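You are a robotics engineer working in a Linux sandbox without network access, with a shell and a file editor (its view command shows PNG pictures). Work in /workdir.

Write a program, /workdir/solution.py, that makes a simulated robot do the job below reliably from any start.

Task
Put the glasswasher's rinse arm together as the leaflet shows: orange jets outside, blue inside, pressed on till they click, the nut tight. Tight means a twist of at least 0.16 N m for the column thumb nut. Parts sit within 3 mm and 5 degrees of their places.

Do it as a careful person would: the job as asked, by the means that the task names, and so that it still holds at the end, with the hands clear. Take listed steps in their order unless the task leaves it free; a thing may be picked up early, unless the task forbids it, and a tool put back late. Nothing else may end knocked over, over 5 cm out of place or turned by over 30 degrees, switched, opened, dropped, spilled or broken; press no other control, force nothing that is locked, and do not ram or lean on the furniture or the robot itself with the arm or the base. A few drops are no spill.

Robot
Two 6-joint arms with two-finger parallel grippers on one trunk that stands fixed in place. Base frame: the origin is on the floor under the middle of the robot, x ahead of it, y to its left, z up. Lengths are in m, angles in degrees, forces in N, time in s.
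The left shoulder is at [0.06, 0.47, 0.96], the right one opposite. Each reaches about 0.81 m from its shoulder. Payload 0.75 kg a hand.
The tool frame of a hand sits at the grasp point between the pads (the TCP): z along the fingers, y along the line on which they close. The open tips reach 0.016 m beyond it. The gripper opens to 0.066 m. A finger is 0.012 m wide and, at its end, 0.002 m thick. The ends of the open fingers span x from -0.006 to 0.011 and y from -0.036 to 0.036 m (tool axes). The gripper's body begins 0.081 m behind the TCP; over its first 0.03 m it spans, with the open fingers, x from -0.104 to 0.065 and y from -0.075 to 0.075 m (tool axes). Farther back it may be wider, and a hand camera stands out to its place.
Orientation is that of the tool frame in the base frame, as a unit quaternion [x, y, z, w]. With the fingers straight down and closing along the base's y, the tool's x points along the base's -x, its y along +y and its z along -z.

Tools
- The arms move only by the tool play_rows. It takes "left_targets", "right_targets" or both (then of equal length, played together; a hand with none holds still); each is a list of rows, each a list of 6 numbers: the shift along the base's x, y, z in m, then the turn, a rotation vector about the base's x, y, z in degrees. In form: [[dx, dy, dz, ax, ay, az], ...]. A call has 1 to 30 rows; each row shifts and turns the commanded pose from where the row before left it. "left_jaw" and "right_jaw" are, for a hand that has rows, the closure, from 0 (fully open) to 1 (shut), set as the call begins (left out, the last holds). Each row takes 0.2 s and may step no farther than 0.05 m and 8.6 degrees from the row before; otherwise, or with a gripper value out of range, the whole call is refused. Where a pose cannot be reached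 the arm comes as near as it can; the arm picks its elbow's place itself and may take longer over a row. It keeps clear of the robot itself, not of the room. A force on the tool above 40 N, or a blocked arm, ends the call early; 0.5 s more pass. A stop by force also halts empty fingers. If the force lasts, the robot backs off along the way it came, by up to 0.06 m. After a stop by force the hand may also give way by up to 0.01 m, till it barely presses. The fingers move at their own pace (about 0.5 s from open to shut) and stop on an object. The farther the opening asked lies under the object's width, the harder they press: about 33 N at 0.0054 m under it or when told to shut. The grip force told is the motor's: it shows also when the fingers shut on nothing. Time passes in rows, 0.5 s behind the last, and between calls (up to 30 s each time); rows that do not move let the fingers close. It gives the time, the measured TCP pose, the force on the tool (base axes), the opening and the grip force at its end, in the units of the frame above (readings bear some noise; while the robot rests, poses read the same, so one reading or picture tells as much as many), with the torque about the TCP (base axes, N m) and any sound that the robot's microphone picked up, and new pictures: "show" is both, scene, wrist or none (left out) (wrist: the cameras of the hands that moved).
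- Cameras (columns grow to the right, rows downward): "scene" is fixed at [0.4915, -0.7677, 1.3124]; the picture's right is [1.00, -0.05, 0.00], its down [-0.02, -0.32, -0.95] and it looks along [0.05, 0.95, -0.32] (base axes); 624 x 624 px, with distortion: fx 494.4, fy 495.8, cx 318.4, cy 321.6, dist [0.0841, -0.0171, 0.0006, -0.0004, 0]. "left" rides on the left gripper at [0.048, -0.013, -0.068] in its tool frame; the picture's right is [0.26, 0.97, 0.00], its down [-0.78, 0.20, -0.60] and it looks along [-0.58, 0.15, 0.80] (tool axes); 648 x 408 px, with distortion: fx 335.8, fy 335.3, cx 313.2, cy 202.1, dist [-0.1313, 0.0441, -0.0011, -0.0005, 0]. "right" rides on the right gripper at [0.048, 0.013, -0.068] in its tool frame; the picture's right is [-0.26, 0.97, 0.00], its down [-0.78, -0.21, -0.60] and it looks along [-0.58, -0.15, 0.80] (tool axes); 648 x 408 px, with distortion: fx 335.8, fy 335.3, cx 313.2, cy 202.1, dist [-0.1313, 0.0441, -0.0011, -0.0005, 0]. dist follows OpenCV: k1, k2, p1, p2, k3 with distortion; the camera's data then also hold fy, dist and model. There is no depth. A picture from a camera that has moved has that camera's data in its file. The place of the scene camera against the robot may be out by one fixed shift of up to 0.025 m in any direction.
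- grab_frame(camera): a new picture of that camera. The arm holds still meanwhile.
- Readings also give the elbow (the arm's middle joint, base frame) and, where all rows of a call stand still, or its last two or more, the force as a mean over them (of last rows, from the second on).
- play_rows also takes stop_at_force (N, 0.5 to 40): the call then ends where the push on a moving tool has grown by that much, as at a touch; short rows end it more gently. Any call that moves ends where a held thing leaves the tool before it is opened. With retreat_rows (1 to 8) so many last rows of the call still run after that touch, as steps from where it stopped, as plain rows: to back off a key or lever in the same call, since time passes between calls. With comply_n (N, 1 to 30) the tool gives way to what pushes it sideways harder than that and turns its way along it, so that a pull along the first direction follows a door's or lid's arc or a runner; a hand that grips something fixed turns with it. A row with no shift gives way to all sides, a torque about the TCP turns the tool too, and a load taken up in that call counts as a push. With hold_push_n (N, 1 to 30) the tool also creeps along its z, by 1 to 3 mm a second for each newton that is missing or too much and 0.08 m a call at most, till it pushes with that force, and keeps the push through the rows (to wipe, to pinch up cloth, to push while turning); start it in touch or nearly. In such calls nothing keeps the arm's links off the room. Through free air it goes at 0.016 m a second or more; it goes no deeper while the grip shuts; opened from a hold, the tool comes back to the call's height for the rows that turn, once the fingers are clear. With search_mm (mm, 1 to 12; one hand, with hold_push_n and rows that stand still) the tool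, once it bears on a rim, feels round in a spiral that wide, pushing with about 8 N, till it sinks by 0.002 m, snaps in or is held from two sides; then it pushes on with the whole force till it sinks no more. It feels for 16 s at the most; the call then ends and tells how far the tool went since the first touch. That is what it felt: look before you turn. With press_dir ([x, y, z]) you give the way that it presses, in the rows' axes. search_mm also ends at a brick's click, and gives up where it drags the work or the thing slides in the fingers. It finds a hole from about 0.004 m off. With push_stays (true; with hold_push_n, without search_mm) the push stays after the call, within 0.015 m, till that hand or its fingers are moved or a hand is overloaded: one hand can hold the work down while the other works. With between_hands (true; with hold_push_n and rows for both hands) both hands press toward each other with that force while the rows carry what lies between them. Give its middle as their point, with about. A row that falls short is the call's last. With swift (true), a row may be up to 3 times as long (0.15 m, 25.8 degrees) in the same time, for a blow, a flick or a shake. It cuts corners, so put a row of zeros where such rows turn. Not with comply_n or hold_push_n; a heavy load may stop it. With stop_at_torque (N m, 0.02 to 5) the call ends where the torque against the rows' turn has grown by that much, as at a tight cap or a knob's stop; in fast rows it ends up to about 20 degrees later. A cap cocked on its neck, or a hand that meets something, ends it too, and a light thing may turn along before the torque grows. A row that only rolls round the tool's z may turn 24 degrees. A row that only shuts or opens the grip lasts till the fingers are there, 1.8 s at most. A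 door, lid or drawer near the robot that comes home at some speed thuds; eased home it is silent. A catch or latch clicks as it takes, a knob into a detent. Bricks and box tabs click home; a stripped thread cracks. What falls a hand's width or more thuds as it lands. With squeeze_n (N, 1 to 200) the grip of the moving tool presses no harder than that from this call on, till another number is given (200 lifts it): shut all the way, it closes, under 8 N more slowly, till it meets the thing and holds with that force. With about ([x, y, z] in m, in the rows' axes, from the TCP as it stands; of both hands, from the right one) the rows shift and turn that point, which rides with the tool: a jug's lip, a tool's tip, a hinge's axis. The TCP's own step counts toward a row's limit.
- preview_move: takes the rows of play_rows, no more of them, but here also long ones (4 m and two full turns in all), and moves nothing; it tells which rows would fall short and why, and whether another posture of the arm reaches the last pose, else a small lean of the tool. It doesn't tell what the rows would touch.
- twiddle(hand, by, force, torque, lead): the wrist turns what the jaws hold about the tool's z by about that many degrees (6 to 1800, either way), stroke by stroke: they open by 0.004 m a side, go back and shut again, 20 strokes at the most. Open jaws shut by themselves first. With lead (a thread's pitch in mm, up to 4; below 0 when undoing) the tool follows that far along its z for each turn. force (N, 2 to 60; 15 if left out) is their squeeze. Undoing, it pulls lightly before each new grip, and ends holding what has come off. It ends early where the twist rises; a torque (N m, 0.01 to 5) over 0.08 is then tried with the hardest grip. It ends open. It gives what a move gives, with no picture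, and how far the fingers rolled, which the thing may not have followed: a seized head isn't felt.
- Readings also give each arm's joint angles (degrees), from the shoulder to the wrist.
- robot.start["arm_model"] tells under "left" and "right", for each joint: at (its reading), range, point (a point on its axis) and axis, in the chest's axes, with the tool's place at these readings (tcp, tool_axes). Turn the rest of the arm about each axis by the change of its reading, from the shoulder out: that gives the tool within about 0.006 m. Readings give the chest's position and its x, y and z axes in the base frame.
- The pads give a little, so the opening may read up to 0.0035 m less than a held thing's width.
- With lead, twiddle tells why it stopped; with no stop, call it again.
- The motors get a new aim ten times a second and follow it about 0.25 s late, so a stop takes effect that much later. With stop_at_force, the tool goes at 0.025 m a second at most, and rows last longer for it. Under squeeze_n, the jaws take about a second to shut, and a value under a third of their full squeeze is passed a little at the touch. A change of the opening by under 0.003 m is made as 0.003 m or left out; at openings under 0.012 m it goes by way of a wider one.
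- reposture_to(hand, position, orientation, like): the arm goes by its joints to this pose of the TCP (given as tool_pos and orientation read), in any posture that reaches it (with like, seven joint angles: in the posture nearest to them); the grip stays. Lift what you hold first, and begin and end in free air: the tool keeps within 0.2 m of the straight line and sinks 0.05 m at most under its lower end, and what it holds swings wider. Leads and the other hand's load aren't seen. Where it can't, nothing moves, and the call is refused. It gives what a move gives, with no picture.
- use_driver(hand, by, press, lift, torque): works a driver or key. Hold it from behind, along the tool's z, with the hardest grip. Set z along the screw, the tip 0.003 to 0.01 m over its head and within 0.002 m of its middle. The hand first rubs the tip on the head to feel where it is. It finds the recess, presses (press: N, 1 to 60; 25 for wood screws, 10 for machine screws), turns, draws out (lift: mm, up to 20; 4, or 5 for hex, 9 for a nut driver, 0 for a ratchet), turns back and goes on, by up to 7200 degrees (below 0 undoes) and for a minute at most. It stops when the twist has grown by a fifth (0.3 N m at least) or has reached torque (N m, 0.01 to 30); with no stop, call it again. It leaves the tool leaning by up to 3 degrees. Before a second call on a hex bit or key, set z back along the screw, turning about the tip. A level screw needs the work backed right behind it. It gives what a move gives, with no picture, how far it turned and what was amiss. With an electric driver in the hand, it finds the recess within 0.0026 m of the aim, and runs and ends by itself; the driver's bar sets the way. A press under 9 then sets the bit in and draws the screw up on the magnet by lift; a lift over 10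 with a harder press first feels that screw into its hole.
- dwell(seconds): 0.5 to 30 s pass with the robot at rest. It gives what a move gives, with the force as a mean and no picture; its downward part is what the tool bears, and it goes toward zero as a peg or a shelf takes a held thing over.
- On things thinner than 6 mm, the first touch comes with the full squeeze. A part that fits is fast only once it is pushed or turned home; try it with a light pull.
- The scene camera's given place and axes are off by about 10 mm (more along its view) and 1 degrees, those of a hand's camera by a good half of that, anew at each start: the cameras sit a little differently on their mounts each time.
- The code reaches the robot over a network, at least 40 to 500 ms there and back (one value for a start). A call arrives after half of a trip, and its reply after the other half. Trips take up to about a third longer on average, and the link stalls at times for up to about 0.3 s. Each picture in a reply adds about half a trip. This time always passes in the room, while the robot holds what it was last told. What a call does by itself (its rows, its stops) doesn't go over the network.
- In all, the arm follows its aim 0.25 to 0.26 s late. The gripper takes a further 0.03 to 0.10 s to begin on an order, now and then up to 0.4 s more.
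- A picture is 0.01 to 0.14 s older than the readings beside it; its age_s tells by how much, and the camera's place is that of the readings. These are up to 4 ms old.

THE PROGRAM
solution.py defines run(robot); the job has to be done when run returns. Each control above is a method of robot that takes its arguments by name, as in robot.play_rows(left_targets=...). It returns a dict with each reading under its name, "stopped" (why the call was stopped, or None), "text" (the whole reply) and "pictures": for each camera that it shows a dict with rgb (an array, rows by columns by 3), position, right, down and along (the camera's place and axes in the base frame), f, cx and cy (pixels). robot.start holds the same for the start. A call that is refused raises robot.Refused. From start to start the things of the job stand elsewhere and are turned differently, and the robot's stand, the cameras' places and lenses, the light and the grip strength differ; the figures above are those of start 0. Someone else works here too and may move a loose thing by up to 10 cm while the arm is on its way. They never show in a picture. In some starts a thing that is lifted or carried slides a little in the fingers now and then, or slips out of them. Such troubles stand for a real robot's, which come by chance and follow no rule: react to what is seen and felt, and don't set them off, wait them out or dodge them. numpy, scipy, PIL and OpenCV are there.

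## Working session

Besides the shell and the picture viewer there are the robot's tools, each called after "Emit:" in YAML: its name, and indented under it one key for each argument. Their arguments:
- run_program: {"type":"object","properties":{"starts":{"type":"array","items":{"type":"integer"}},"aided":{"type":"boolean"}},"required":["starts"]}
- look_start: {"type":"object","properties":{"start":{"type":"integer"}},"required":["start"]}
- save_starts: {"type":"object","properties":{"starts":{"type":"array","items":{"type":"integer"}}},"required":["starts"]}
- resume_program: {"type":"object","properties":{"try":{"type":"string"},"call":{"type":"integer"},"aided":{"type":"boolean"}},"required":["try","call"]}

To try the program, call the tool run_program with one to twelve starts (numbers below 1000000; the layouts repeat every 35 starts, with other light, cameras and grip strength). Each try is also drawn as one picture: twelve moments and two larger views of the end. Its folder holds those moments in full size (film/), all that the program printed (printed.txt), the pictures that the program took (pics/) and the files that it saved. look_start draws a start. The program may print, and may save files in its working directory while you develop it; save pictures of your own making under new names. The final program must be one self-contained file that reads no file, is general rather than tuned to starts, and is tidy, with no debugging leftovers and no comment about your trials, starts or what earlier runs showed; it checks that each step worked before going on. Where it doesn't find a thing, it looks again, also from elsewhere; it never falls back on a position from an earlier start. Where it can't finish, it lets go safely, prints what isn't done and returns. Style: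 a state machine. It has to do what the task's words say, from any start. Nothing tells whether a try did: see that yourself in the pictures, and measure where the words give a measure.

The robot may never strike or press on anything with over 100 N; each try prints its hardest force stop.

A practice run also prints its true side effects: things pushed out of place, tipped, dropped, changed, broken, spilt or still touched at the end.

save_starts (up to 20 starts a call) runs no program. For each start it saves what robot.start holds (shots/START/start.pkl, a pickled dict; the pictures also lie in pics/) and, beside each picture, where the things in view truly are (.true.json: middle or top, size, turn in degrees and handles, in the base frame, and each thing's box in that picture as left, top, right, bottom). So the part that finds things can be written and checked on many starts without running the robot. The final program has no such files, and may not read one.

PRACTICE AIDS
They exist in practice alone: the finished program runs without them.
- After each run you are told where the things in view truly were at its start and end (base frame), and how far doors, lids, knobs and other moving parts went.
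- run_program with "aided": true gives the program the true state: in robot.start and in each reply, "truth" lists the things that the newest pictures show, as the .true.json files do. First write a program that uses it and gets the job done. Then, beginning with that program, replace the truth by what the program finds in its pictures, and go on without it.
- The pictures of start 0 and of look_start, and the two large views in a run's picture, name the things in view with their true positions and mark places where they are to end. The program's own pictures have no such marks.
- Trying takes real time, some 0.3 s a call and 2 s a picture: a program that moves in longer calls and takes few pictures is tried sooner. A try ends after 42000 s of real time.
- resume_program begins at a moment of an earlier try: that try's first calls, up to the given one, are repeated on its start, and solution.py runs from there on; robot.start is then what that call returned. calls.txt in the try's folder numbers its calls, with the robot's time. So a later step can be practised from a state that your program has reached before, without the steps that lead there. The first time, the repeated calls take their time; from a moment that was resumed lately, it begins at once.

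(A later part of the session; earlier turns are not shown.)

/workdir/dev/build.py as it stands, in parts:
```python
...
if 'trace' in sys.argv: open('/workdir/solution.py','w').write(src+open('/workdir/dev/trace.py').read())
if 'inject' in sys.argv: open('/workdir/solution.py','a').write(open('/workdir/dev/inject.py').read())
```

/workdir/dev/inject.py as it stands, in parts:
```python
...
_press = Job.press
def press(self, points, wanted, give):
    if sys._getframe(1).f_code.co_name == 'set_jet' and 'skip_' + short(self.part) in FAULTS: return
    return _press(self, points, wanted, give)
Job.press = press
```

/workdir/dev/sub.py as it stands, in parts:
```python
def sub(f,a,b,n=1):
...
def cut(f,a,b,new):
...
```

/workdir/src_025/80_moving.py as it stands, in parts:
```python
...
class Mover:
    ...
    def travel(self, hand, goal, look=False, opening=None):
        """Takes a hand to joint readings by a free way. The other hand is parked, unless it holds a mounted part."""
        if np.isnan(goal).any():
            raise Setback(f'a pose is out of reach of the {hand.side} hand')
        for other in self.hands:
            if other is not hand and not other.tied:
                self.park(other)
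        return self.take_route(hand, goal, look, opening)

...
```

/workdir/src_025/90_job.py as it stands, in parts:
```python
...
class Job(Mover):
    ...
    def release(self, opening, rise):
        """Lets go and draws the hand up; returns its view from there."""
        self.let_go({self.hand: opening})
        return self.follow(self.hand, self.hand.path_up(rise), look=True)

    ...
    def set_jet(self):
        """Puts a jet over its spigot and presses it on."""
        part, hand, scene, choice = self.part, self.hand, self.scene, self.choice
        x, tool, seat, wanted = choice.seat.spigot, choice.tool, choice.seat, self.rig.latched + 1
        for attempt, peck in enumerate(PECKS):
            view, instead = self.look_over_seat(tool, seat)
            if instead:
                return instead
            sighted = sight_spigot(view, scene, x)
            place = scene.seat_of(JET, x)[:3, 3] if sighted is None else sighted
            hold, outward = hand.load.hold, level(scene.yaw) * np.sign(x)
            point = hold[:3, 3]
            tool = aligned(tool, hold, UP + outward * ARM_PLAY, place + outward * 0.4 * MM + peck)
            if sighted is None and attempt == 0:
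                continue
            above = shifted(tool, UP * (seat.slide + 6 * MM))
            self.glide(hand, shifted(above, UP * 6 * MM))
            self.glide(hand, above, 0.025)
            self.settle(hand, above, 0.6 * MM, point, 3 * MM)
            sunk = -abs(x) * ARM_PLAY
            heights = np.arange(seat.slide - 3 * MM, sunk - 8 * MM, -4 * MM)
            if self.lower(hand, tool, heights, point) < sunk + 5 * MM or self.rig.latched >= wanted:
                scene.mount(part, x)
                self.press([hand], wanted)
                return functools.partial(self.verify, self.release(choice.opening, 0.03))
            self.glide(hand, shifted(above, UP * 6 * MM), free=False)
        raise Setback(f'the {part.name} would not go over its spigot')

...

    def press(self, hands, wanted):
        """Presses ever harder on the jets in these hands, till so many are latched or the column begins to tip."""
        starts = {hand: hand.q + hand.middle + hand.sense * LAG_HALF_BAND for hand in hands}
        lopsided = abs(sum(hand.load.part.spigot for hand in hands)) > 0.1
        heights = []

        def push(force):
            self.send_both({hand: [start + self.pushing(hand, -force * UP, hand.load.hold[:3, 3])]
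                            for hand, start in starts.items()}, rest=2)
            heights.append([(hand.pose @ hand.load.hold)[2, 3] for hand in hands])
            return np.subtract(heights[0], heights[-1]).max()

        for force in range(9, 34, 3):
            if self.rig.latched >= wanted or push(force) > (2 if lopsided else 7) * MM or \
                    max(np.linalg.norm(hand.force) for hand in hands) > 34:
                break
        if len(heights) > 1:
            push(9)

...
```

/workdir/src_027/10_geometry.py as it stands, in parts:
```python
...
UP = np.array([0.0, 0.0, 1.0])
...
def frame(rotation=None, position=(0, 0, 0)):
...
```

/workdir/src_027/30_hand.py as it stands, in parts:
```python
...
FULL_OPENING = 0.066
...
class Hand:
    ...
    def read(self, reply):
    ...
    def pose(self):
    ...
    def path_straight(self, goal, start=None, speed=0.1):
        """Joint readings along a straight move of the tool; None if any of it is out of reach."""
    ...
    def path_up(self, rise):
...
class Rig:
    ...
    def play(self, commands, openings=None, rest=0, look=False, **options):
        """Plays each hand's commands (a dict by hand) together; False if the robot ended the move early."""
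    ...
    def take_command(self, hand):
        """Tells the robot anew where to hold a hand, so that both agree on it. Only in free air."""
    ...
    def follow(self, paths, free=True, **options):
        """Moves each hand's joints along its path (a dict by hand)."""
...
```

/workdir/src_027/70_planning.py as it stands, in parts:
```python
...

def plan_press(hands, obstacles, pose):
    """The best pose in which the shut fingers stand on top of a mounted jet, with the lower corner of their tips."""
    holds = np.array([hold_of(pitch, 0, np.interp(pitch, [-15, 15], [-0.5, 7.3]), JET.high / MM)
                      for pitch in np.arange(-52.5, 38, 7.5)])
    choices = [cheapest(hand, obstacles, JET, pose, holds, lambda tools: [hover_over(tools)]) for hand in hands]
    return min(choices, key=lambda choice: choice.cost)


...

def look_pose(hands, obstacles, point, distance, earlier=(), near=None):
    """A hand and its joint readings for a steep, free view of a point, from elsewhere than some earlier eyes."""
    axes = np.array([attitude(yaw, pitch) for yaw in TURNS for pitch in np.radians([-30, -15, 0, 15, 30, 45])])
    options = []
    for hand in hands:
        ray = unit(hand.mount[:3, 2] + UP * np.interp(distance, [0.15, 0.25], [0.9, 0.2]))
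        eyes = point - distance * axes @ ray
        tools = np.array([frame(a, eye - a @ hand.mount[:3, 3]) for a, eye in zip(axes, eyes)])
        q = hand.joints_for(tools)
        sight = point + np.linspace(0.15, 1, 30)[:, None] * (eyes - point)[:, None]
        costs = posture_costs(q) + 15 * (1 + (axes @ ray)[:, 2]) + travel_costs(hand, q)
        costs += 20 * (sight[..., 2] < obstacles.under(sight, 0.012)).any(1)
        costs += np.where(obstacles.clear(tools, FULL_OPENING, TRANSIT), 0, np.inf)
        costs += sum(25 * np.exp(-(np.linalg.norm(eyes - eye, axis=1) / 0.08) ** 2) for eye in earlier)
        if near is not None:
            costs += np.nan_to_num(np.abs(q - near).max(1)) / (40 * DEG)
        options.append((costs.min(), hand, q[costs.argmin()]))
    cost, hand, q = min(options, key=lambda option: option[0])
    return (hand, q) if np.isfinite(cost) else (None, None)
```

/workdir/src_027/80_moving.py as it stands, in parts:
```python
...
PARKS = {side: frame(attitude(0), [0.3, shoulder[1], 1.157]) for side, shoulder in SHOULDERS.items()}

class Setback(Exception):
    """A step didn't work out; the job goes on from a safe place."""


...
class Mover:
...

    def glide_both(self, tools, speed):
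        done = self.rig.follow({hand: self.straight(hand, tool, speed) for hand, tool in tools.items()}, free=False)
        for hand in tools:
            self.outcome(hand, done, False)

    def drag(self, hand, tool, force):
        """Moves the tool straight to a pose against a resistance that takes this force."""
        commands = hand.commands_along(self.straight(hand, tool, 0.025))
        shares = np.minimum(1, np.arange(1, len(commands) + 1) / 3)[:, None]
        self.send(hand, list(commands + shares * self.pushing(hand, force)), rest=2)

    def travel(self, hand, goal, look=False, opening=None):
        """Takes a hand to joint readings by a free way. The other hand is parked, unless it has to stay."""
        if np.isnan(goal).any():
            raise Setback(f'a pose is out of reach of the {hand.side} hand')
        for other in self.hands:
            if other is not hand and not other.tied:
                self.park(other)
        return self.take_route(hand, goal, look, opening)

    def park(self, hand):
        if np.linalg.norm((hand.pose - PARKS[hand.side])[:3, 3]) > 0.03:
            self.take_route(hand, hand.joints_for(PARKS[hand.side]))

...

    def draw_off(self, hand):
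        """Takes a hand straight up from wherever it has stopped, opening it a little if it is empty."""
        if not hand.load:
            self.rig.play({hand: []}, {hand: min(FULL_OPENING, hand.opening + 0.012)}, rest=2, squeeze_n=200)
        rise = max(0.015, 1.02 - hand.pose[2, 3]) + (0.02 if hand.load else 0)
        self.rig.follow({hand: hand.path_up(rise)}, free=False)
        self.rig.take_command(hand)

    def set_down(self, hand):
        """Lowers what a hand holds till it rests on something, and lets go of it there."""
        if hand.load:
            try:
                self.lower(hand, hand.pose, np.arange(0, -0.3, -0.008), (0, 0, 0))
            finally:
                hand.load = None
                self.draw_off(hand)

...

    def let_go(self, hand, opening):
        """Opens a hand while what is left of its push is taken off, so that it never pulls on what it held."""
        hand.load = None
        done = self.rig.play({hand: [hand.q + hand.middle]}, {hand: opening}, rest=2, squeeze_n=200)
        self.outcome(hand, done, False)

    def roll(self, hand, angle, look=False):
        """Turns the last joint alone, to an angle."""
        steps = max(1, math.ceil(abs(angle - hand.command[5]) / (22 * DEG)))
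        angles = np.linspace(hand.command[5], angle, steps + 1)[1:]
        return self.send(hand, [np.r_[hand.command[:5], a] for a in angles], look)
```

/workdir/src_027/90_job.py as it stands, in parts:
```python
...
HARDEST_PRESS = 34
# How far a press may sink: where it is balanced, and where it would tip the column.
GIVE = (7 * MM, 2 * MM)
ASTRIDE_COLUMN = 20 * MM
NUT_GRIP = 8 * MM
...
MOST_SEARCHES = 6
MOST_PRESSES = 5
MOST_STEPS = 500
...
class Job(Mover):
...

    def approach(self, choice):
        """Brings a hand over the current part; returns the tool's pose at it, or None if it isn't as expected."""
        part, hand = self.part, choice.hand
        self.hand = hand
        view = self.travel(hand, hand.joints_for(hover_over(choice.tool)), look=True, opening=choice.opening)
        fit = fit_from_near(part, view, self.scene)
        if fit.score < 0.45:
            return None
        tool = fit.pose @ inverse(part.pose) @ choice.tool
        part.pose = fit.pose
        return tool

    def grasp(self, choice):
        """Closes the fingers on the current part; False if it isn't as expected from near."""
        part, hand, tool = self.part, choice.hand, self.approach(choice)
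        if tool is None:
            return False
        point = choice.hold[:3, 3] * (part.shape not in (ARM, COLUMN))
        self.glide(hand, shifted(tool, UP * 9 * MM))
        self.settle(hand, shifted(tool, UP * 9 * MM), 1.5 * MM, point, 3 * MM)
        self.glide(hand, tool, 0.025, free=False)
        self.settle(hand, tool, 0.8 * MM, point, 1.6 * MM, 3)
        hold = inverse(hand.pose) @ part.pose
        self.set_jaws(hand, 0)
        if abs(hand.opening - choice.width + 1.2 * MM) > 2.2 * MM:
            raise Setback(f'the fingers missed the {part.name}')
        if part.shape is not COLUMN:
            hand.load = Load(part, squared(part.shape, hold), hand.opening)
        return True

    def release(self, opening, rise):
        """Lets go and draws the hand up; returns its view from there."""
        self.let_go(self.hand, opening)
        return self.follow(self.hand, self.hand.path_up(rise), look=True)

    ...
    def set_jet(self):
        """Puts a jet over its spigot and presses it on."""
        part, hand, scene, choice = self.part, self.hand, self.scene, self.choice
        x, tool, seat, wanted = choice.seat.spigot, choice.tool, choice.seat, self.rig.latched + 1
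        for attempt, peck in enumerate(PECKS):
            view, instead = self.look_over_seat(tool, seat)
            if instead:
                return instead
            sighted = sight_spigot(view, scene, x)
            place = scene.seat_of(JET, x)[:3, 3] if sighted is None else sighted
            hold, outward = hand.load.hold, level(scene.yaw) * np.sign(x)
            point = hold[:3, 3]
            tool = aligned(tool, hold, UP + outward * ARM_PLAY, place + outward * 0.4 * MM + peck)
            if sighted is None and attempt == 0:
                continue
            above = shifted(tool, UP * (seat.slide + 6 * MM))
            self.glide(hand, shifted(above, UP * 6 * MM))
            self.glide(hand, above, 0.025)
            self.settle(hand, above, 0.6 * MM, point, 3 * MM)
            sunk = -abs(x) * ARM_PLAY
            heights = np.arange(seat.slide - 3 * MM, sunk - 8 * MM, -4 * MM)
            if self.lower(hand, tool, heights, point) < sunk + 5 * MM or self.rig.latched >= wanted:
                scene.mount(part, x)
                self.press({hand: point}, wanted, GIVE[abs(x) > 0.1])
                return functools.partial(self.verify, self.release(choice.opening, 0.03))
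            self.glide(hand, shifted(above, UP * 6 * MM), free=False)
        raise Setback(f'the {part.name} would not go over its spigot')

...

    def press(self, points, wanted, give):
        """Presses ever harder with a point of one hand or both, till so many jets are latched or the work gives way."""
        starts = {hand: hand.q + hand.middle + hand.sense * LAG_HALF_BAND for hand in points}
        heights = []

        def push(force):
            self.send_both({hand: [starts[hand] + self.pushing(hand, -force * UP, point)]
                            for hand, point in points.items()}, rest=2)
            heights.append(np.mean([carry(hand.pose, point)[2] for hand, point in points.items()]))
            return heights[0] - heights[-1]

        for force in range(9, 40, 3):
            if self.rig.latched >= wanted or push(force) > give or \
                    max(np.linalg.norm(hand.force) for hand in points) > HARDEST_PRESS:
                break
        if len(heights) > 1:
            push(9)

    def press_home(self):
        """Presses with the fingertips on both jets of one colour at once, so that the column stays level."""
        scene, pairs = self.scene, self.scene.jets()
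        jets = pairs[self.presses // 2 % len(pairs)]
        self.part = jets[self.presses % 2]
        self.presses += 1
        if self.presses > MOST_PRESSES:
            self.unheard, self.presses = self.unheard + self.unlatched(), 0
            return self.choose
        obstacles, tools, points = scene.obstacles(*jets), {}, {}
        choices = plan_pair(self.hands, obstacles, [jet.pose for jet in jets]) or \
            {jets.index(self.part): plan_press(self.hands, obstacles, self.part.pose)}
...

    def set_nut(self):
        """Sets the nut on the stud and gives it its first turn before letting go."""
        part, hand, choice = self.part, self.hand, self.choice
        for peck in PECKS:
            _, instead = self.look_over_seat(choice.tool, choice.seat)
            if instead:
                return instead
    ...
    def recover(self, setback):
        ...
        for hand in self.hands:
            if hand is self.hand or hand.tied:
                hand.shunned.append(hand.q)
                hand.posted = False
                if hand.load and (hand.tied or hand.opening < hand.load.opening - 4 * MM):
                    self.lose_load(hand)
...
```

```bash
cd /workdir/dev && cat > e28.py <<'E'
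from sub import *
import shutil
old=open('/workdir/src_025/90_job.py').read()
def between(s,a,b): i=s.index(a); return s[i:s.index(b,i)]
cut(J,'    def approach(self, choice):','        point = choice.hold[:3, 3] * (part.shape not in',between(old,'    def grasp(self, choice):','        point = choice.hold[:3, 3] * (part.shape not in'))
sub(J,'self.let_go(self.hand, opening)','self.let_go({self.hand: opening})')
sub(J,'self.press({hand: point}, wanted, GIVE[abs(x) > 0.1])','self.press([hand], wanted)')
cut(J,'    def press(self, points','    def set_nut(self):',between(old,'    def press(self, hands','    def set_nut(self):'))
cut(J,'# How far a press may sink','ASTRIDE_COLUMN','')
sub(J,'for force in range(9, 34, 3):','for force in range(9, HARDEST_PRESS, 3):')
sub(J,'for hand in hands) > 34:','for hand in hands) > HARDEST_PRESS:')
sub(J,'MOST_PRESSES = 5','MOST_PRESSES = 6')
sub(J,'jets = pairs[self.presses // 2 % len(pairs)]','jets = pairs[-1 if self.presses == MOST_PRESSES // 2 else 0]')
sub(J,'''            if hand is self.hand or hand.tied:
                hand.shunned.append(hand.q)
                hand.posted = False
''','''            if hand is self.hand or not parked(hand):
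                hand.shunned.append(hand.q)
''')
om=open('/workdir/src_025/80_moving.py').read()
cut(M,'    def glide_both(','    def drag(','')
cut(M,'    def let_go(','    def roll(',between(om,'    def let_go(','    def roll('))
sub(M,'The other hand is parked, unless it has to stay.','The other hand is parked, unless it holds a mounted part.')
sub(M,'''        if np.linalg.norm((hand.pose - PARKS[hand.side])[:3, 3]) > 0.03:
''','''        if not parked(hand):
''')
sub(M,'''class Setback(Exception):''','''def parked(hand):
    return np.linalg.norm((hand.pose - PARKS[hand.side])[:3, 3]) < 0.03


class Setback(Exception):''')
cut(M,'    def draw_off(','    def set_down(','''    def draw_off(self, hand):
        """Takes a hand up from wherever it has stopped. An empty one first opens a little and backs out."""
        if not hand.load:
            self.rig.play({hand: []}, {hand: min(FULL_OPENING, hand.opening + 0.012)}, rest=2, squeeze_n=200)
            back = hand.path_straight(hand.pose @ frame(None, -0.02 * UP), speed=0.05)
            self.rig.follow({hand: back or [hand.q]}, free=False)
        rise = max(0.015, 1.02 - hand.pose[2, 3]) + (0.02 if hand.load else 0)
        self.rig.follow({hand: hand.path_up(rise)}, free=False)
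        self.rig.take_command(hand)

''')
shutil.copy('/workdir/src_025/30_hand.py','/workdir/src/30_hand.py')
op=open('/workdir/src_025/70_planning.py').read()
cut(P,'def plan_press(','def look_pose(',between(op,'def plan_press(','def look_pose('))
sub('dev/inject.py','''def press(self, points, wanted, give):''','''def press(self, hands, wanted):''')
sub('dev/inject.py','''_press(self, points, wanted, give)''','''_press(self, hands, wanted)''')
E
python e28.py && cd .. && diff src_025/90_job.py src/90_job.py | head -120; cat dev/build.py
```

```text
5a6,7
> HARDEST_PRESS = 34
> ASTRIDE_COLUMN = 20 * MM
9c11,12
< MOST_PRESSES = 5
---
> MOST_SEARCHES = 6
> MOST_PRESSES = 6
108c111
<         """Looks for a part that isn't where it was: round that place first, then all over the board and beside it."""
---
>         """Looks for a part that isn't where it was: round that place, all over the board, and last on its seat."""
110a114
>         views, refuted = [], []
114,115c118,121
<         part.pose, views = None, []
<         for point in sweep:
---
>             refuted = [(part.shape, part.pose)] * (part.searches % 2)
>         part.pose = None
>         part.searches += 1
>         for point in sweep if part.searches <= MOST_SEARCHES else ():
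117c123
<             if views and find_again(part, views[-4:], scene):
---
>             if views and find_again(part, views[-4:], scene, refuted):
119c125,126
<         part.setbacks += 2
---
>         if part.placed and part.spigot in [seat.spigot for seat in scene.seats(part)]:
>             scene.mount(part, part.spigot)
204c211
<         hand = self.hand
---
>         hand, part.placed, part.screwed = self.hand, False, 0
307a315,332
>     def ease_down(self):
>         """Runs the open fingers down both sides of the column, onto a part that may hang on it askew."""
>         part, scene = self.part, self.scene
>         seat, = scene.seats(part)
>         choice = plan_ease(self.hands, scene.obstacles(*scene.stack()), part.shape, seat)
>         if not np.isfinite(choice.cost):
>             return functools.partial(self.verify, eased=True)
>         hand = self.hand = choice.hand
>         above, point = shifted(choice.tool, UP * (seat.slide + seat.GAP)), FINGER_TIP.mean(0) * [1, 0, 1]
>         part.pose = shifted(part.pose, UP * (seat.slide + seat.GAP))
>         try:
>             self.travel(hand, hand.joints_for(above), opening=ASTRIDE_COLUMN)
>         finally:
>             scene.restack()
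>         self.settle(hand, above, 1 * MM, point, 4 * MM)
>         self.lower(hand, choice.tool, np.r_[np.arange(seat.slide, 3 * MM, -8 * MM), 0], point, STIRS)
>         return functools.partial(self.verify, self.release(0.05, 0.045), eased=True)
> 
352c377
<         for force in range(9, 34, 3):
---
>         for force in range(9, HARDEST_PRESS, 3):
354c379
<                     max(np.linalg.norm(hand.force) for hand in hands) > 34:
---
>                     max(np.linalg.norm(hand.force) for hand in hands) > HARDEST_PRESS:
362c387
<         jets = pairs[self.presses // 2 % len(pairs)]
---
>         jets = pairs[-1 if self.presses == MOST_PRESSES // 2 else 0]
462c487
<     def verify(self, view=None):
---
>     def verify(self, view=None, eased=False):
476a502,503
>         if part.shape in (RING, ARM, COLLAR) and not eased:
>             return self.ease_down
478c505
<             part.mounted, part.tight, part.screwed = False, False, 0
---
>             part.mounted = part.tight = False
514c541
<             if hand is self.hand or hand.tied:
---
>             if hand is self.hand or not parked(hand):
516c543
<                 if hand.tied or (hand.load and hand.opening < hand.load.opening - 4 * MM):
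---
>                 if hand.load and (hand.tied or hand.opening < hand.load.opening - 4 * MM):
import glob,sys
src=''.join(open(f).read() for f in sorted(glob.glob('/workdir/src/*.py'))).rstrip()+'\n'
open('/workdir/dev/lib.py','w').write(src)
if 'final' in sys.argv: open('/workdir/solution.py','w').write(src)
if 'trace' in sys.argv: open('/workdir/solution.py','w').write(src+open('/workdir/dev/trace.py').read())
if 'inject' in sys.argv: open('/workdir/solution.py','a').write(open('/workdir/dev/inject.py').read())
```

```bash
cd /workdir && cat src/85_seeing.py src/60_finding.py
```

```text
# ------------------------------------------------------------------ keeping track of the parts

SURVEY = [((0.38, 0.42, 1.07, 20, -5, -10), (0.30, 0.04, 1.07, -30, -15, 15)),
          ((0.46, 0.34, 1.07, 50, -20, -15), (0.42, -0.04, 1.07, 0, 10, 15)),
          ((0.46, 0.22, 1.07, 80, -5, -15), (0.42, -0.20, 1.10, -40, 0, 5)),
          ((0.52, 0.28, 1.10, -20, 10, 5), (0.46, -0.16, 1.07, 60, -5, -15)),
          ((0.38, 0.32, 1.10, -10, -15, -15), (0.34, -0.14, 1.07, 60, -10, 0)),
          ((0.46, 0.28, 1.10, -90, -20, 15), (0.36, -0.26, 1.07, 100, -20, -5)),
          ((0.38, 0.08, 1.07, -70, 10, 5), (0.52, -0.32, 1.07, 50, -10, -5)),
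          ((0.38, 0.14, 1.07, -10, -15, -5), (0.36, -0.30, 1.07, 20, -10, 15))]
CLOSE, WIDE = 0.16, 0.25


def plain(shape, pose):
    """The pose without a round part's turn about its own axis, and with a washer's upper face up."""
    if shape is ARM:
        return pose
    axis = pose[:3, 2] * (-1 if GRIPS[shape].flips and pose[2, 2] < 0 else 1)
    return frame(lying(angle_between(axis, UP), heading(axis)), pose[:3, 3])


def middle_of(part):
    return carry(part.pose, UP * (0.016 if part.shape in (ARM, COLUMN) else 0))


def colour_share(part, pose, views):
    """How much of a part's place in the pictures has its colour."""
    masks = [(part.shape.draw(np.zeros_like(view.hidden), pose, view) > 0) & (view.hidden == 0) for view in views]
    return sum(np.isin(v.colours[m], part.colours).sum() for v, m in zip(views, masks)) / (sum(map(np.sum, masks)) + 1)


def convincing(part, fit):
    return fit is not None and fit.score > SURE[part.shape] and colour_share(part, fit.pose, fit.views) > 0.2


def find_again(part, views, scene, ignoring=()):
    """Brings a loose part's pose up to date, looking where it was and then wherever the views reach."""
    others, fit = [*scene.things(part), *ignoring], None
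    if part.pose is not None:
        guess = slide(part.shape, part.pose, views, 12 * MM, others)[0]
        fit = rested_fit(part.shape, guess, views, scene.board, others)
        if part.shape in (JET, NUT) or not convincing(part, fit):
            rival = recognise(part.shape, guess[:3, 3], heading(guess[:3, 0]), views, scene.board, others)
            fit = rival if rival and rival.score > fit.score + 0.02 else fit
    if not convincing(part, fit):
        fit = next(iter(search(part.shape, part.colours, views, scene.board, others)), None)
    if convincing(part, fit):
        part.pose = plain(part.shape, fit.pose)
    return convincing(part, fit)


def fit_from_near(part, view, scene):
    """The fit of a loose part just ahead of the fingers."""
    others = scene.things(part)
    leaning = abs(math.sin(2 * tilt_of(part.pose))) > 0.05
    free = freedom(3 * MM, 3 * DEG * leaning, 8 * DEG, 2.5 * MM)
    guesses = [slide(part.shape, shifted(part.pose, UP * z * MM), [view], 9 * MM, others) for z in (-3, 0, 3)]
    return Fit(part.shape, max(guesses, key=lambda guess: guess[1])[0], free, [view], others, (6, 4, 3, 3))


def fit_in_hand(load, view):
    """Brings the pose of a held part up to date; it may have slid or turned between the pads."""
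    shape, axes, taken = load.part.shape, view.tool[:3, :3], view.tool @ load.taken
    free = np.kron(np.eye(2), axes) * [1.5 * MM, 0.4 * MM, 1.5 * MM, 0.7 * DEG, 2.5 * DEG, 0.7 * DEG]
    pitches, twists = (0, -10, 10, -20, 20, -35, 35), (0,)
    if shape is ARM:
        free = np.c_[free, np.r_[0, 0, 0, taken[:3, 2] * 2 * DEG]]
        pitches, twists = (0, -4, 4, -8, 8, -14, 14, -22, 22), (0, -4, 4, -9, 9)
    fit = Fit(shape, taken, free, [view], reaches=(6, 4, 3, 3))
    turned = [nudged(taken @ frame(rot_z(twist * DEG)), np.r_[0, 0, 0, axes[:, 1] * pitch * DEG])
              for pitch in pitches for twist in twists]
    guesses = [slide(shape, guess, [view], 11 * MM, plane=axes.T[::2]) for guess in turned]
    slid = Fit(shape, max(guesses, key=lambda guess: guess[1])[0], 2 * free, [view], reaches=(6, 4, 3, 3))
    if slid.score > fit.score + 0.1:
        fit, load.taken = slid, inverse(view.tool) @ slid.pose
    load.hold = inverse(view.tool) @ fit.pose
    load.part.pose = fit.pose
    return fit


def fit_assembly(view, scene, radius=35 * MM):
    """Brings the column's place and the yaw of the rinse arm, which spins on it, up to date."""
    shape, others = scene.assembly(), scene.things(*scene.stack())
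    last = scene.board.rest(COLUMN, frame(rot_z(scene.yaw), scene.column.pose[:3, 3]))
    free = freedom(2 * MM, 0.4 * DEG, 2 * DEG * scene.arm.mounted, 1 * MM)

    def fit_round(pose, sweep, reach):
        turns = np.radians(np.arange(-sweep, sweep + 1, 3)) if scene.arm.mounted else [0]
        guesses = [slide(shape, pose @ frame(rot_z(turn)), [view], reach, others) for turn in turns]
        guess, _ = max(guesses, key=lambda guess: guess[1] * (1 - 25 * np.linalg.norm((guess[0] - pose)[:3, 3])))
        return Fit(shape, guess, free, [view], others, (8, 6, 4, 3, 3))

    fit = fit_round(last, 6, 9 * MM)
    if fit.score < 0.55:
        for pose in (last, slide(COLUMN, last, [view], radius, others)[0]):
            fit = max(fit, fit_round(pose, 90, 5 * MM), key=lambda fit: fit.score * fit.count ** 0.3)
    if fit.score < (0.42 if fit.count > 60 else 0.5) or fit.count < 28:
        return False
    scene.column.pose = frame(None, carry(fit.pose, UP * 0.9 * STUD_TOP) - UP * 0.9 * STUD_TOP)
    scene.yaw = heading(fit.pose[:3, 0])
    scene.restack()
    return True


def black_hole(view, point, hidden):
    """The pixel of the small black hole that lies near a point; None if none is seen there."""
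    uv, scale = view.project(point), view.focal[0] / np.linalg.norm(point - view.eye)
    size = 2 * round(8 * MM * scale) + 1
    if not view.inside(uv, 6):
        return None
    light = cv2.getRectSubPix(view.rgb.max(2), (size, size), tuple(uv), patchType=cv2.CV_32F)
    around = cv2.morphologyEx(light, cv2.MORPH_CLOSE, cv2.getStructuringElement(cv2.MORPH_ELLIPSE, (size // 3 | 1,) * 2))
    dark = 1 - (light + 10) / (around + 10)
    offsets = np.dstack(np.meshgrid(*[np.arange(size) - size // 2] * 2))
    near = np.linalg.norm(offsets, axis=2) < 3.5 * MM * scale
    blob = cv2.GaussianBlur(dark, (0, 0), 0.7 * MM * scale) * near
    peak = offsets.reshape(-1, 2)[blob.argmax()]
    within = np.linalg.norm(offsets - peak, axis=2) < 2.2 * MM * scale
    if blob.max() < 0.2 or sample(hidden, uv + offsets[within]).any():
        return None
    weights = np.clip(dark[within] - 0.4 * blob.max(), 0, 0.4 * blob.max())
    return uv + weights @ offsets[within] / weights.sum()


def sight_spigot(view, scene, spigot):
    """Where a jet belongs, by the black holes of the spigots and mounted jets; None if this spigot's isn't seen."""
    arm, taken = scene.arm.pose, [part.spigot for part in scene.stack()]
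    hidden = covered(view, [(shape, pose) for shape, pose in scene.things(*scene.stack()) if pose[2, 3] > arm[2, 3]], 0)
    holes = {x: np.array([x, 0, SEAT_HEIGHTS[JET] + JET.high if x in taken else ARM.high]) for x in SPIGOTS}
    seen = {x: black_hole(view, carry(arm, hole), hidden) for x, hole in holes.items()}
    seen = {x: uv for x, uv in seen.items() if uv is not None}
    if spigot not in seen:
        return None
    free = freedom(1 * MM, 0.3 * DEG, 0.7 * DEG, 1 * MM)

    def misfits(steps):
        pose = nudged(arm, free @ steps)
        return np.r_[np.ravel([view.project(carry(pose, holes[x])) - uv for x, uv in seen.items()]) / 0.5, steps]

    pose = nudged(arm, free @ least_squares(misfits, np.zeros(free.shape[1]), loss='soft_l1').x)
    return view.on_plane([seen[spigot]], carry(pose, holes[spigot])[2])[0] + UP * (SEAT_HEIGHTS[JET] - ARM.high)


def seen_in_place(part, view, scene):
    """Whether a view shows a mounted part where it belongs."""
    others = scene.things(part)
    guess = slide(part.shape, part.pose, [view], 3 * MM, others)[0]
    fit = Fit(part.shape, guess, freedom(1.5 * MM, 2 * DEG, rise=2 * MM), [view], others, (5, 3, 3))
    return fit.score > 0.45 and colour_share(part, fit.pose, [view]) > 0.2

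# ------------------------------------------------------------------ finding things

CELL = 2 * MM
XS, YS = np.arange(0.1, 0.96, CELL), np.arange(-0.6, 0.76, CELL)
BOARD_SIZE = np.array([0.58, 0.255])
BOARD_SHAPE = Shape(Bar([(-290, -127.5), (290, -127.5), (290, 127.5), (-290, 127.5)], -0.5, 0))
PEG = Shape(Turned([(0, 0), (4, 0), (4, 7), (0, 7)]))
PEGS = np.array([[-0.125, -0.068, 0], [0.125, -0.068, 0]])


def cells_of(points):
    """Row and column of the level grid under each point."""
    return (np.clip(np.round((points[..., 0] - XS[0]) / CELL), 0, len(XS) - 1).astype(int),
            np.clip(np.round((points[..., 1] - YS[0]) / CELL), 0, len(YS) - 1).astype(int))


def covered(view, things, margin=2):
    """Mask of the pixels that the fingers or these things (shape, pose) take up."""
    mask = np.zeros_like(view.hidden)
    for shape, pose in things:
        if (pose[:3, 3] - view.eye) @ view.camera[:3, 2] > 0:
            shape.draw(mask, pose, view)
    return view.hidden | cv2.dilate(mask, np.ones((2 * margin + 1,) * 2))


def evidence(views, colours, height, others=(), stride=1):
    """Per cell of the level grid, the share of the views that show one of these colours there.

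    On the finest grid, which is for small parts, only what differs from its surroundings counts.
    """
    xs, ys = XS[::stride], YS[::stride]
    votes, looks = np.zeros((2, len(xs), len(ys)), np.float32)
    for view in views:
        uv, seen = top_down(view, xs, ys, height)
        shown = sample(np.isin(view.colours, colours).astype(np.float32), uv)
        if stride == 1:
            rgb = sample(view.rgb, uv)
            shown *= np.clip(cv2.absdiff(rgb, cv2.medianBlur(rgb, 29)).max(2) / np.float32(25) - 0.6, 0, 1)
        steep = 1 / (1 + ((xs[:, None] - view.eye[0]) ** 2 + (ys - view.eye[1]) ** 2) / (view.eye[2] - height) ** 2)
        weight = steep * (seen & (steep > 0.12) & (sample(covered(view, others), uv) == 0))
        votes += weight * shown
        looks += weight
    return votes / (looks + 0.05)


def standing_out(shown, size, margin, angles=(0.0,), stride=1, count=5):
    """Where a patch of this size (a diameter, or length and width) most stands out: score, place and angle."""
    reach = round((np.max(size) / 2 + margin) * 1.1 / (CELL * stride))
    x, y = np.mgrid[-reach:reach + 1, -reach:reach + 1] * CELL * stride
    scores = []
    for a in angles:
        along, across = x * math.cos(a) + y * math.sin(a), y * math.cos(a) - x * math.sin(a)
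        beyond = np.hypot(x, y) - size / 2 if np.isscalar(size) else \
            np.maximum(np.abs(along) - size[0] / 2, np.abs(across) - size[1] / 2)
        inner, outer = beyond <= 0, (beyond > 0) & (beyond < margin)
        scores.append(cv2.filter2D(shown, -1, (inner / inner.sum() - outer / outer.sum()).astype(np.float32)))
    best = np.max(scores, 0)
    rows, columns = np.nonzero((best == cv2.dilate(best, np.ones((9, 9)))) & (best > 0.1))
    peaks = sorted(zip(best[rows, columns], rows, columns), reverse=True)[:count]
    return [(score, np.array([XS[i * stride], YS[j * stride], BOARD]), angles[np.argmax([s[i, j] for s in scores])])
            for score, i, j in peaks]


def best_views(views, shape, pose, count):
    """The views that show most of a thing, from near."""
    def worth(view):
        uv = view.project(carry(pose, shape.skin[::7]))
        shown = np.mean(view.inside(uv) & (sample(view.hidden, uv) == 0))
        return shown ** 2 / np.linalg.norm(view.eye - pose[:3, 3])
    ranked = sorted(views, key=worth, reverse=True)[:count]
    return [view for view in ranked if worth(view) > 0.35 * worth(ranked[0]) > 0]


class Board:
    """The green board on the top: the ground that the parts lie on."""

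    def __init__(self, pose):
        self.pose = pose

    @classmethod
    def find(cls, views):
        shown = evidence(views, (GREEN,), BOARD, stride=3)
        for score, place, angle in standing_out(shown, BOARD_SIZE, 0.03, np.radians(np.arange(-130, -49, 2.5)), 3, 1):
            if score > 0.5:
                guess = frame(rot_z(angle), place)
                return cls(Fit(BOARD_SHAPE, guess, freedom(0.005, turn=0.03, rise=0), views, reaches=(10, 6, 4)).pose)
        return None

    def beyond(self, points):
        """How far outside the board's edge the points lie; below zero on it."""
        return (np.abs(carry(inverse(self.pose), points)[..., :2]) - BOARD_SIZE / 2).max(-1)

    def rest(self, shape, pose, eye=None):
        """The pose, moved up or down (or along the line of sight) till the shape rests on the board or the top."""
        way = UP if eye is None else (eye - pose[:3, 3]) / max(eye[2] - pose[2, 3], 0.03)
        for _ in range(3):
            skin = carry(pose, shape.skin)
            ground = BOARD - np.clip((self.beyond(skin) + 2 * MM) / (3 * MM), 0, 1) * BOARD_THICKNESS
            pose = shifted(pose, way * (ground - skin[:, 2]).max())
        return pose


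def lying(tilt, toward):
    return rot_z(toward) @ rot_y(tilt)


def tilt_of(pose):
    return angle_between(pose[:3, 2], UP)


def rested_fit(shape, guess, views, board, others):
    """Fits a thing that lies on the ground, preferring to have it flat, unless the pictures show it leaning."""
    free = Fit(shape, guess, freedom(4 * MM, 12 * DEG, 12 * DEG, 3 * MM), views, others, (8, 5, 4, 3))
    if shape in (ARM, COLUMN):
        axes = turn_onto(free.pose[:3, 2], UP) @ free.pose[:3, :3]
    else:
        axes = lying(round(tilt_of(free.pose) / (90 * DEG)) * 90 * DEG, heading(free.pose[:3, 2]))
    guess = board.rest(shape, frame(axes, free.pose[:3, 3]), views[0].eye)
    flat = Fit(shape, guess, freedom(3 * MM, 0, 8 * DEG, 1.5 * MM), views, others, (5, 3, 3))
    guess = board.rest(shape, free.pose, views[0].eye)
    leaning = Fit(shape, guess, freedom(3 * MM, 5 * DEG, 5 * DEG, 2 * MM), views, others, (4, 3, 3))
    at_edge = np.ptp(np.sign(board.beyond(carry(leaning.pose, 1.15 * shape.skin)))) > 0
    leaning.score -= 0.04 if at_edge else 0.15
    return max(flat, leaning, key=lambda fit: fit.score)


def recognise(shape, place, angle, views, board, others):
    """The best fit of a shape near a place, out of all the ways it may lie."""
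    tilts = {ARM: (), COLUMN: (10,), RING: (30, 60, 90), COLLAR: (30, 60, 90)}.get(shape, (30, 60, 90, 120, 150))
    ways = [rot_z(angle)] + [lying(t * DEG, a * DEG) for t in tilts for a in range(0, 360, 30)]
    ways += [lying(math.pi, 0)] if shape in (NUT, JET) else []
    views = best_views(views, shape, frame(ways[0], place), 4)
    if not views:
        return None
    guesses = [slide(shape, board.rest(shape, frame(way, place)), views[:3], 10 * MM, others) for way in ways]
    guesses = [guesses[0]] + sorted(guesses[1:], key=lambda g: -g[1])[:4]
    return max((rested_fit(shape, guess, views, board, others) for guess, _ in guesses), key=lambda fit: fit.score)


# How each kind of part stands out from above: size of its patch, margin round it, height, angles to try, stride.
PATCHES = {COLUMN: (0.124, 0.02, 0.922, (0.0,), 2), ARM: ((0.28, 0.028), 0.014, 0.926, np.radians(range(0, 180, 4)), 2),
           RING: (0.032, 0.012, 0.918, (0.0,), 1), NUT: (0.028, 0.012, 0.918, (0.0,), 1),
           COLLAR: (0.026, 0.012, 0.915, (0.0,), 1), JET: (0.019, 0.012, 0.915, (0.0,), 1)}
LOOK_ALIKE = {RING: NUT, NUT: RING}
SURE = {COLUMN: 0.5, ARM: 0.55, RING: 0.66, COLLAR: 0.64, JET: 0.62, NUT: 0.62}


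def search(shape, colours, views, board, others=(), wanted=1):
    """Fits of the things of this shape and colour that the views show on or near the board, the likeliest first."""
    size, margin, height, angles, stride = PATCHES[shape]
    shown = evidence(views, colours, height, others, stride)
    peaks = [peak for peak in standing_out(shown, size, margin, angles, stride, 30) if board.beyond(peak[1]) < 0.18]
    found = []
    for _, place, angle in sorted(peaks, key=lambda p: max(0, 2 * board.beyond(p[1])) - p[0])[:wanted + 5]:
        fit = recognise(shape, place, angle, views, board, others)
        if fit is None or fit.score < 0.75 * SURE[shape] or any(np.linalg.norm((f.pose - fit.pose)[:3, 3]) < 0.012 for f in found):
            continue
        rival = shape in LOOK_ALIKE and recognise(LOOK_ALIKE[shape], place, angle, views, board, others)
        if not rival or rival.score < fit.score:
            found.append(fit)
        if sum(fit.score > SURE[shape] for fit in found) >= wanted:
            break
    return sorted(found, key=lambda fit: -fit.score)[:wanted]


def clutter_heights(views, board, things):
    """How high other things may stand round the board: behind it, and wherever the views show no bare top."""
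    cells = np.stack([*np.meshgrid(XS, YS, indexing='ij'), np.zeros((len(XS), len(YS)))], -1)
    behind = carry(inverse(board.pose), cells)[..., 1] - BOARD_SIZE[1] / 2
    bare = np.kron(evidence(views, (WOOD, ORANGE, PALE), TABLE, stride=2), np.ones((2, 2)))[:len(XS), :len(YS)]
    taken = (bare < 0.4) & (board.beyond(cells) > 0.012) & (behind > -BOARD_SIZE[1] - 0.06)
    heights = np.minimum(1.3 * CELL * cv2.distanceTransform(taken.astype(np.uint8), cv2.DIST_L2, 3), 0.11)
    heights = np.maximum(heights, np.interp(behind, [0.036, 0.04, 0.08, 0.15, 0.16], [0, 0.065, 0.105, 0.105, 0.25]))
    own = np.zeros(heights.shape, np.float32)
    for shape, pose in things:
        stamp(own, shape.chunks, pose)
        heights[np.linalg.norm((cells - pose[:3, 3])[..., :2], axis=-1) < 0.06] *= 0.3
    return np.where(cv2.dilate(own, np.ones((21, 21))) > 0, TABLE, TABLE + heights).astype(np.float32)


def stamp(heights, chunks, pose):
    """Raises a map of heights to the top of each chunk, over the chunk's outline."""
    for chunk in chunks:
        points = carry(pose, chunk)
        cells = np.stack(cells_of(points)[::-1], -1).astype(np.int32)
        low, high = cells.min(0), cells.max(0) + 1
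        patch = heights[low[1]:high[1], low[0]:high[0]]
        inside = cv2.fillConvexPoly(np.zeros(patch.shape, np.uint8), cv2.convexHull(cells - low), 1)
        np.maximum(patch, inside * points[:, 2].max(), out=patch)
```

```bash
cd /workdir && python dev/build.py trace && python -c "import ast;ast.parse(open('solution.py').read())" && python -m pyflakes dev/lib.py 2>&1 | head; ls STOP 2>/dev/null; df -h /workdir | tail -1
```

```text
python3.13: No module named pyflakes
/dev/vda        252G  6.1G   76G   8% /
```

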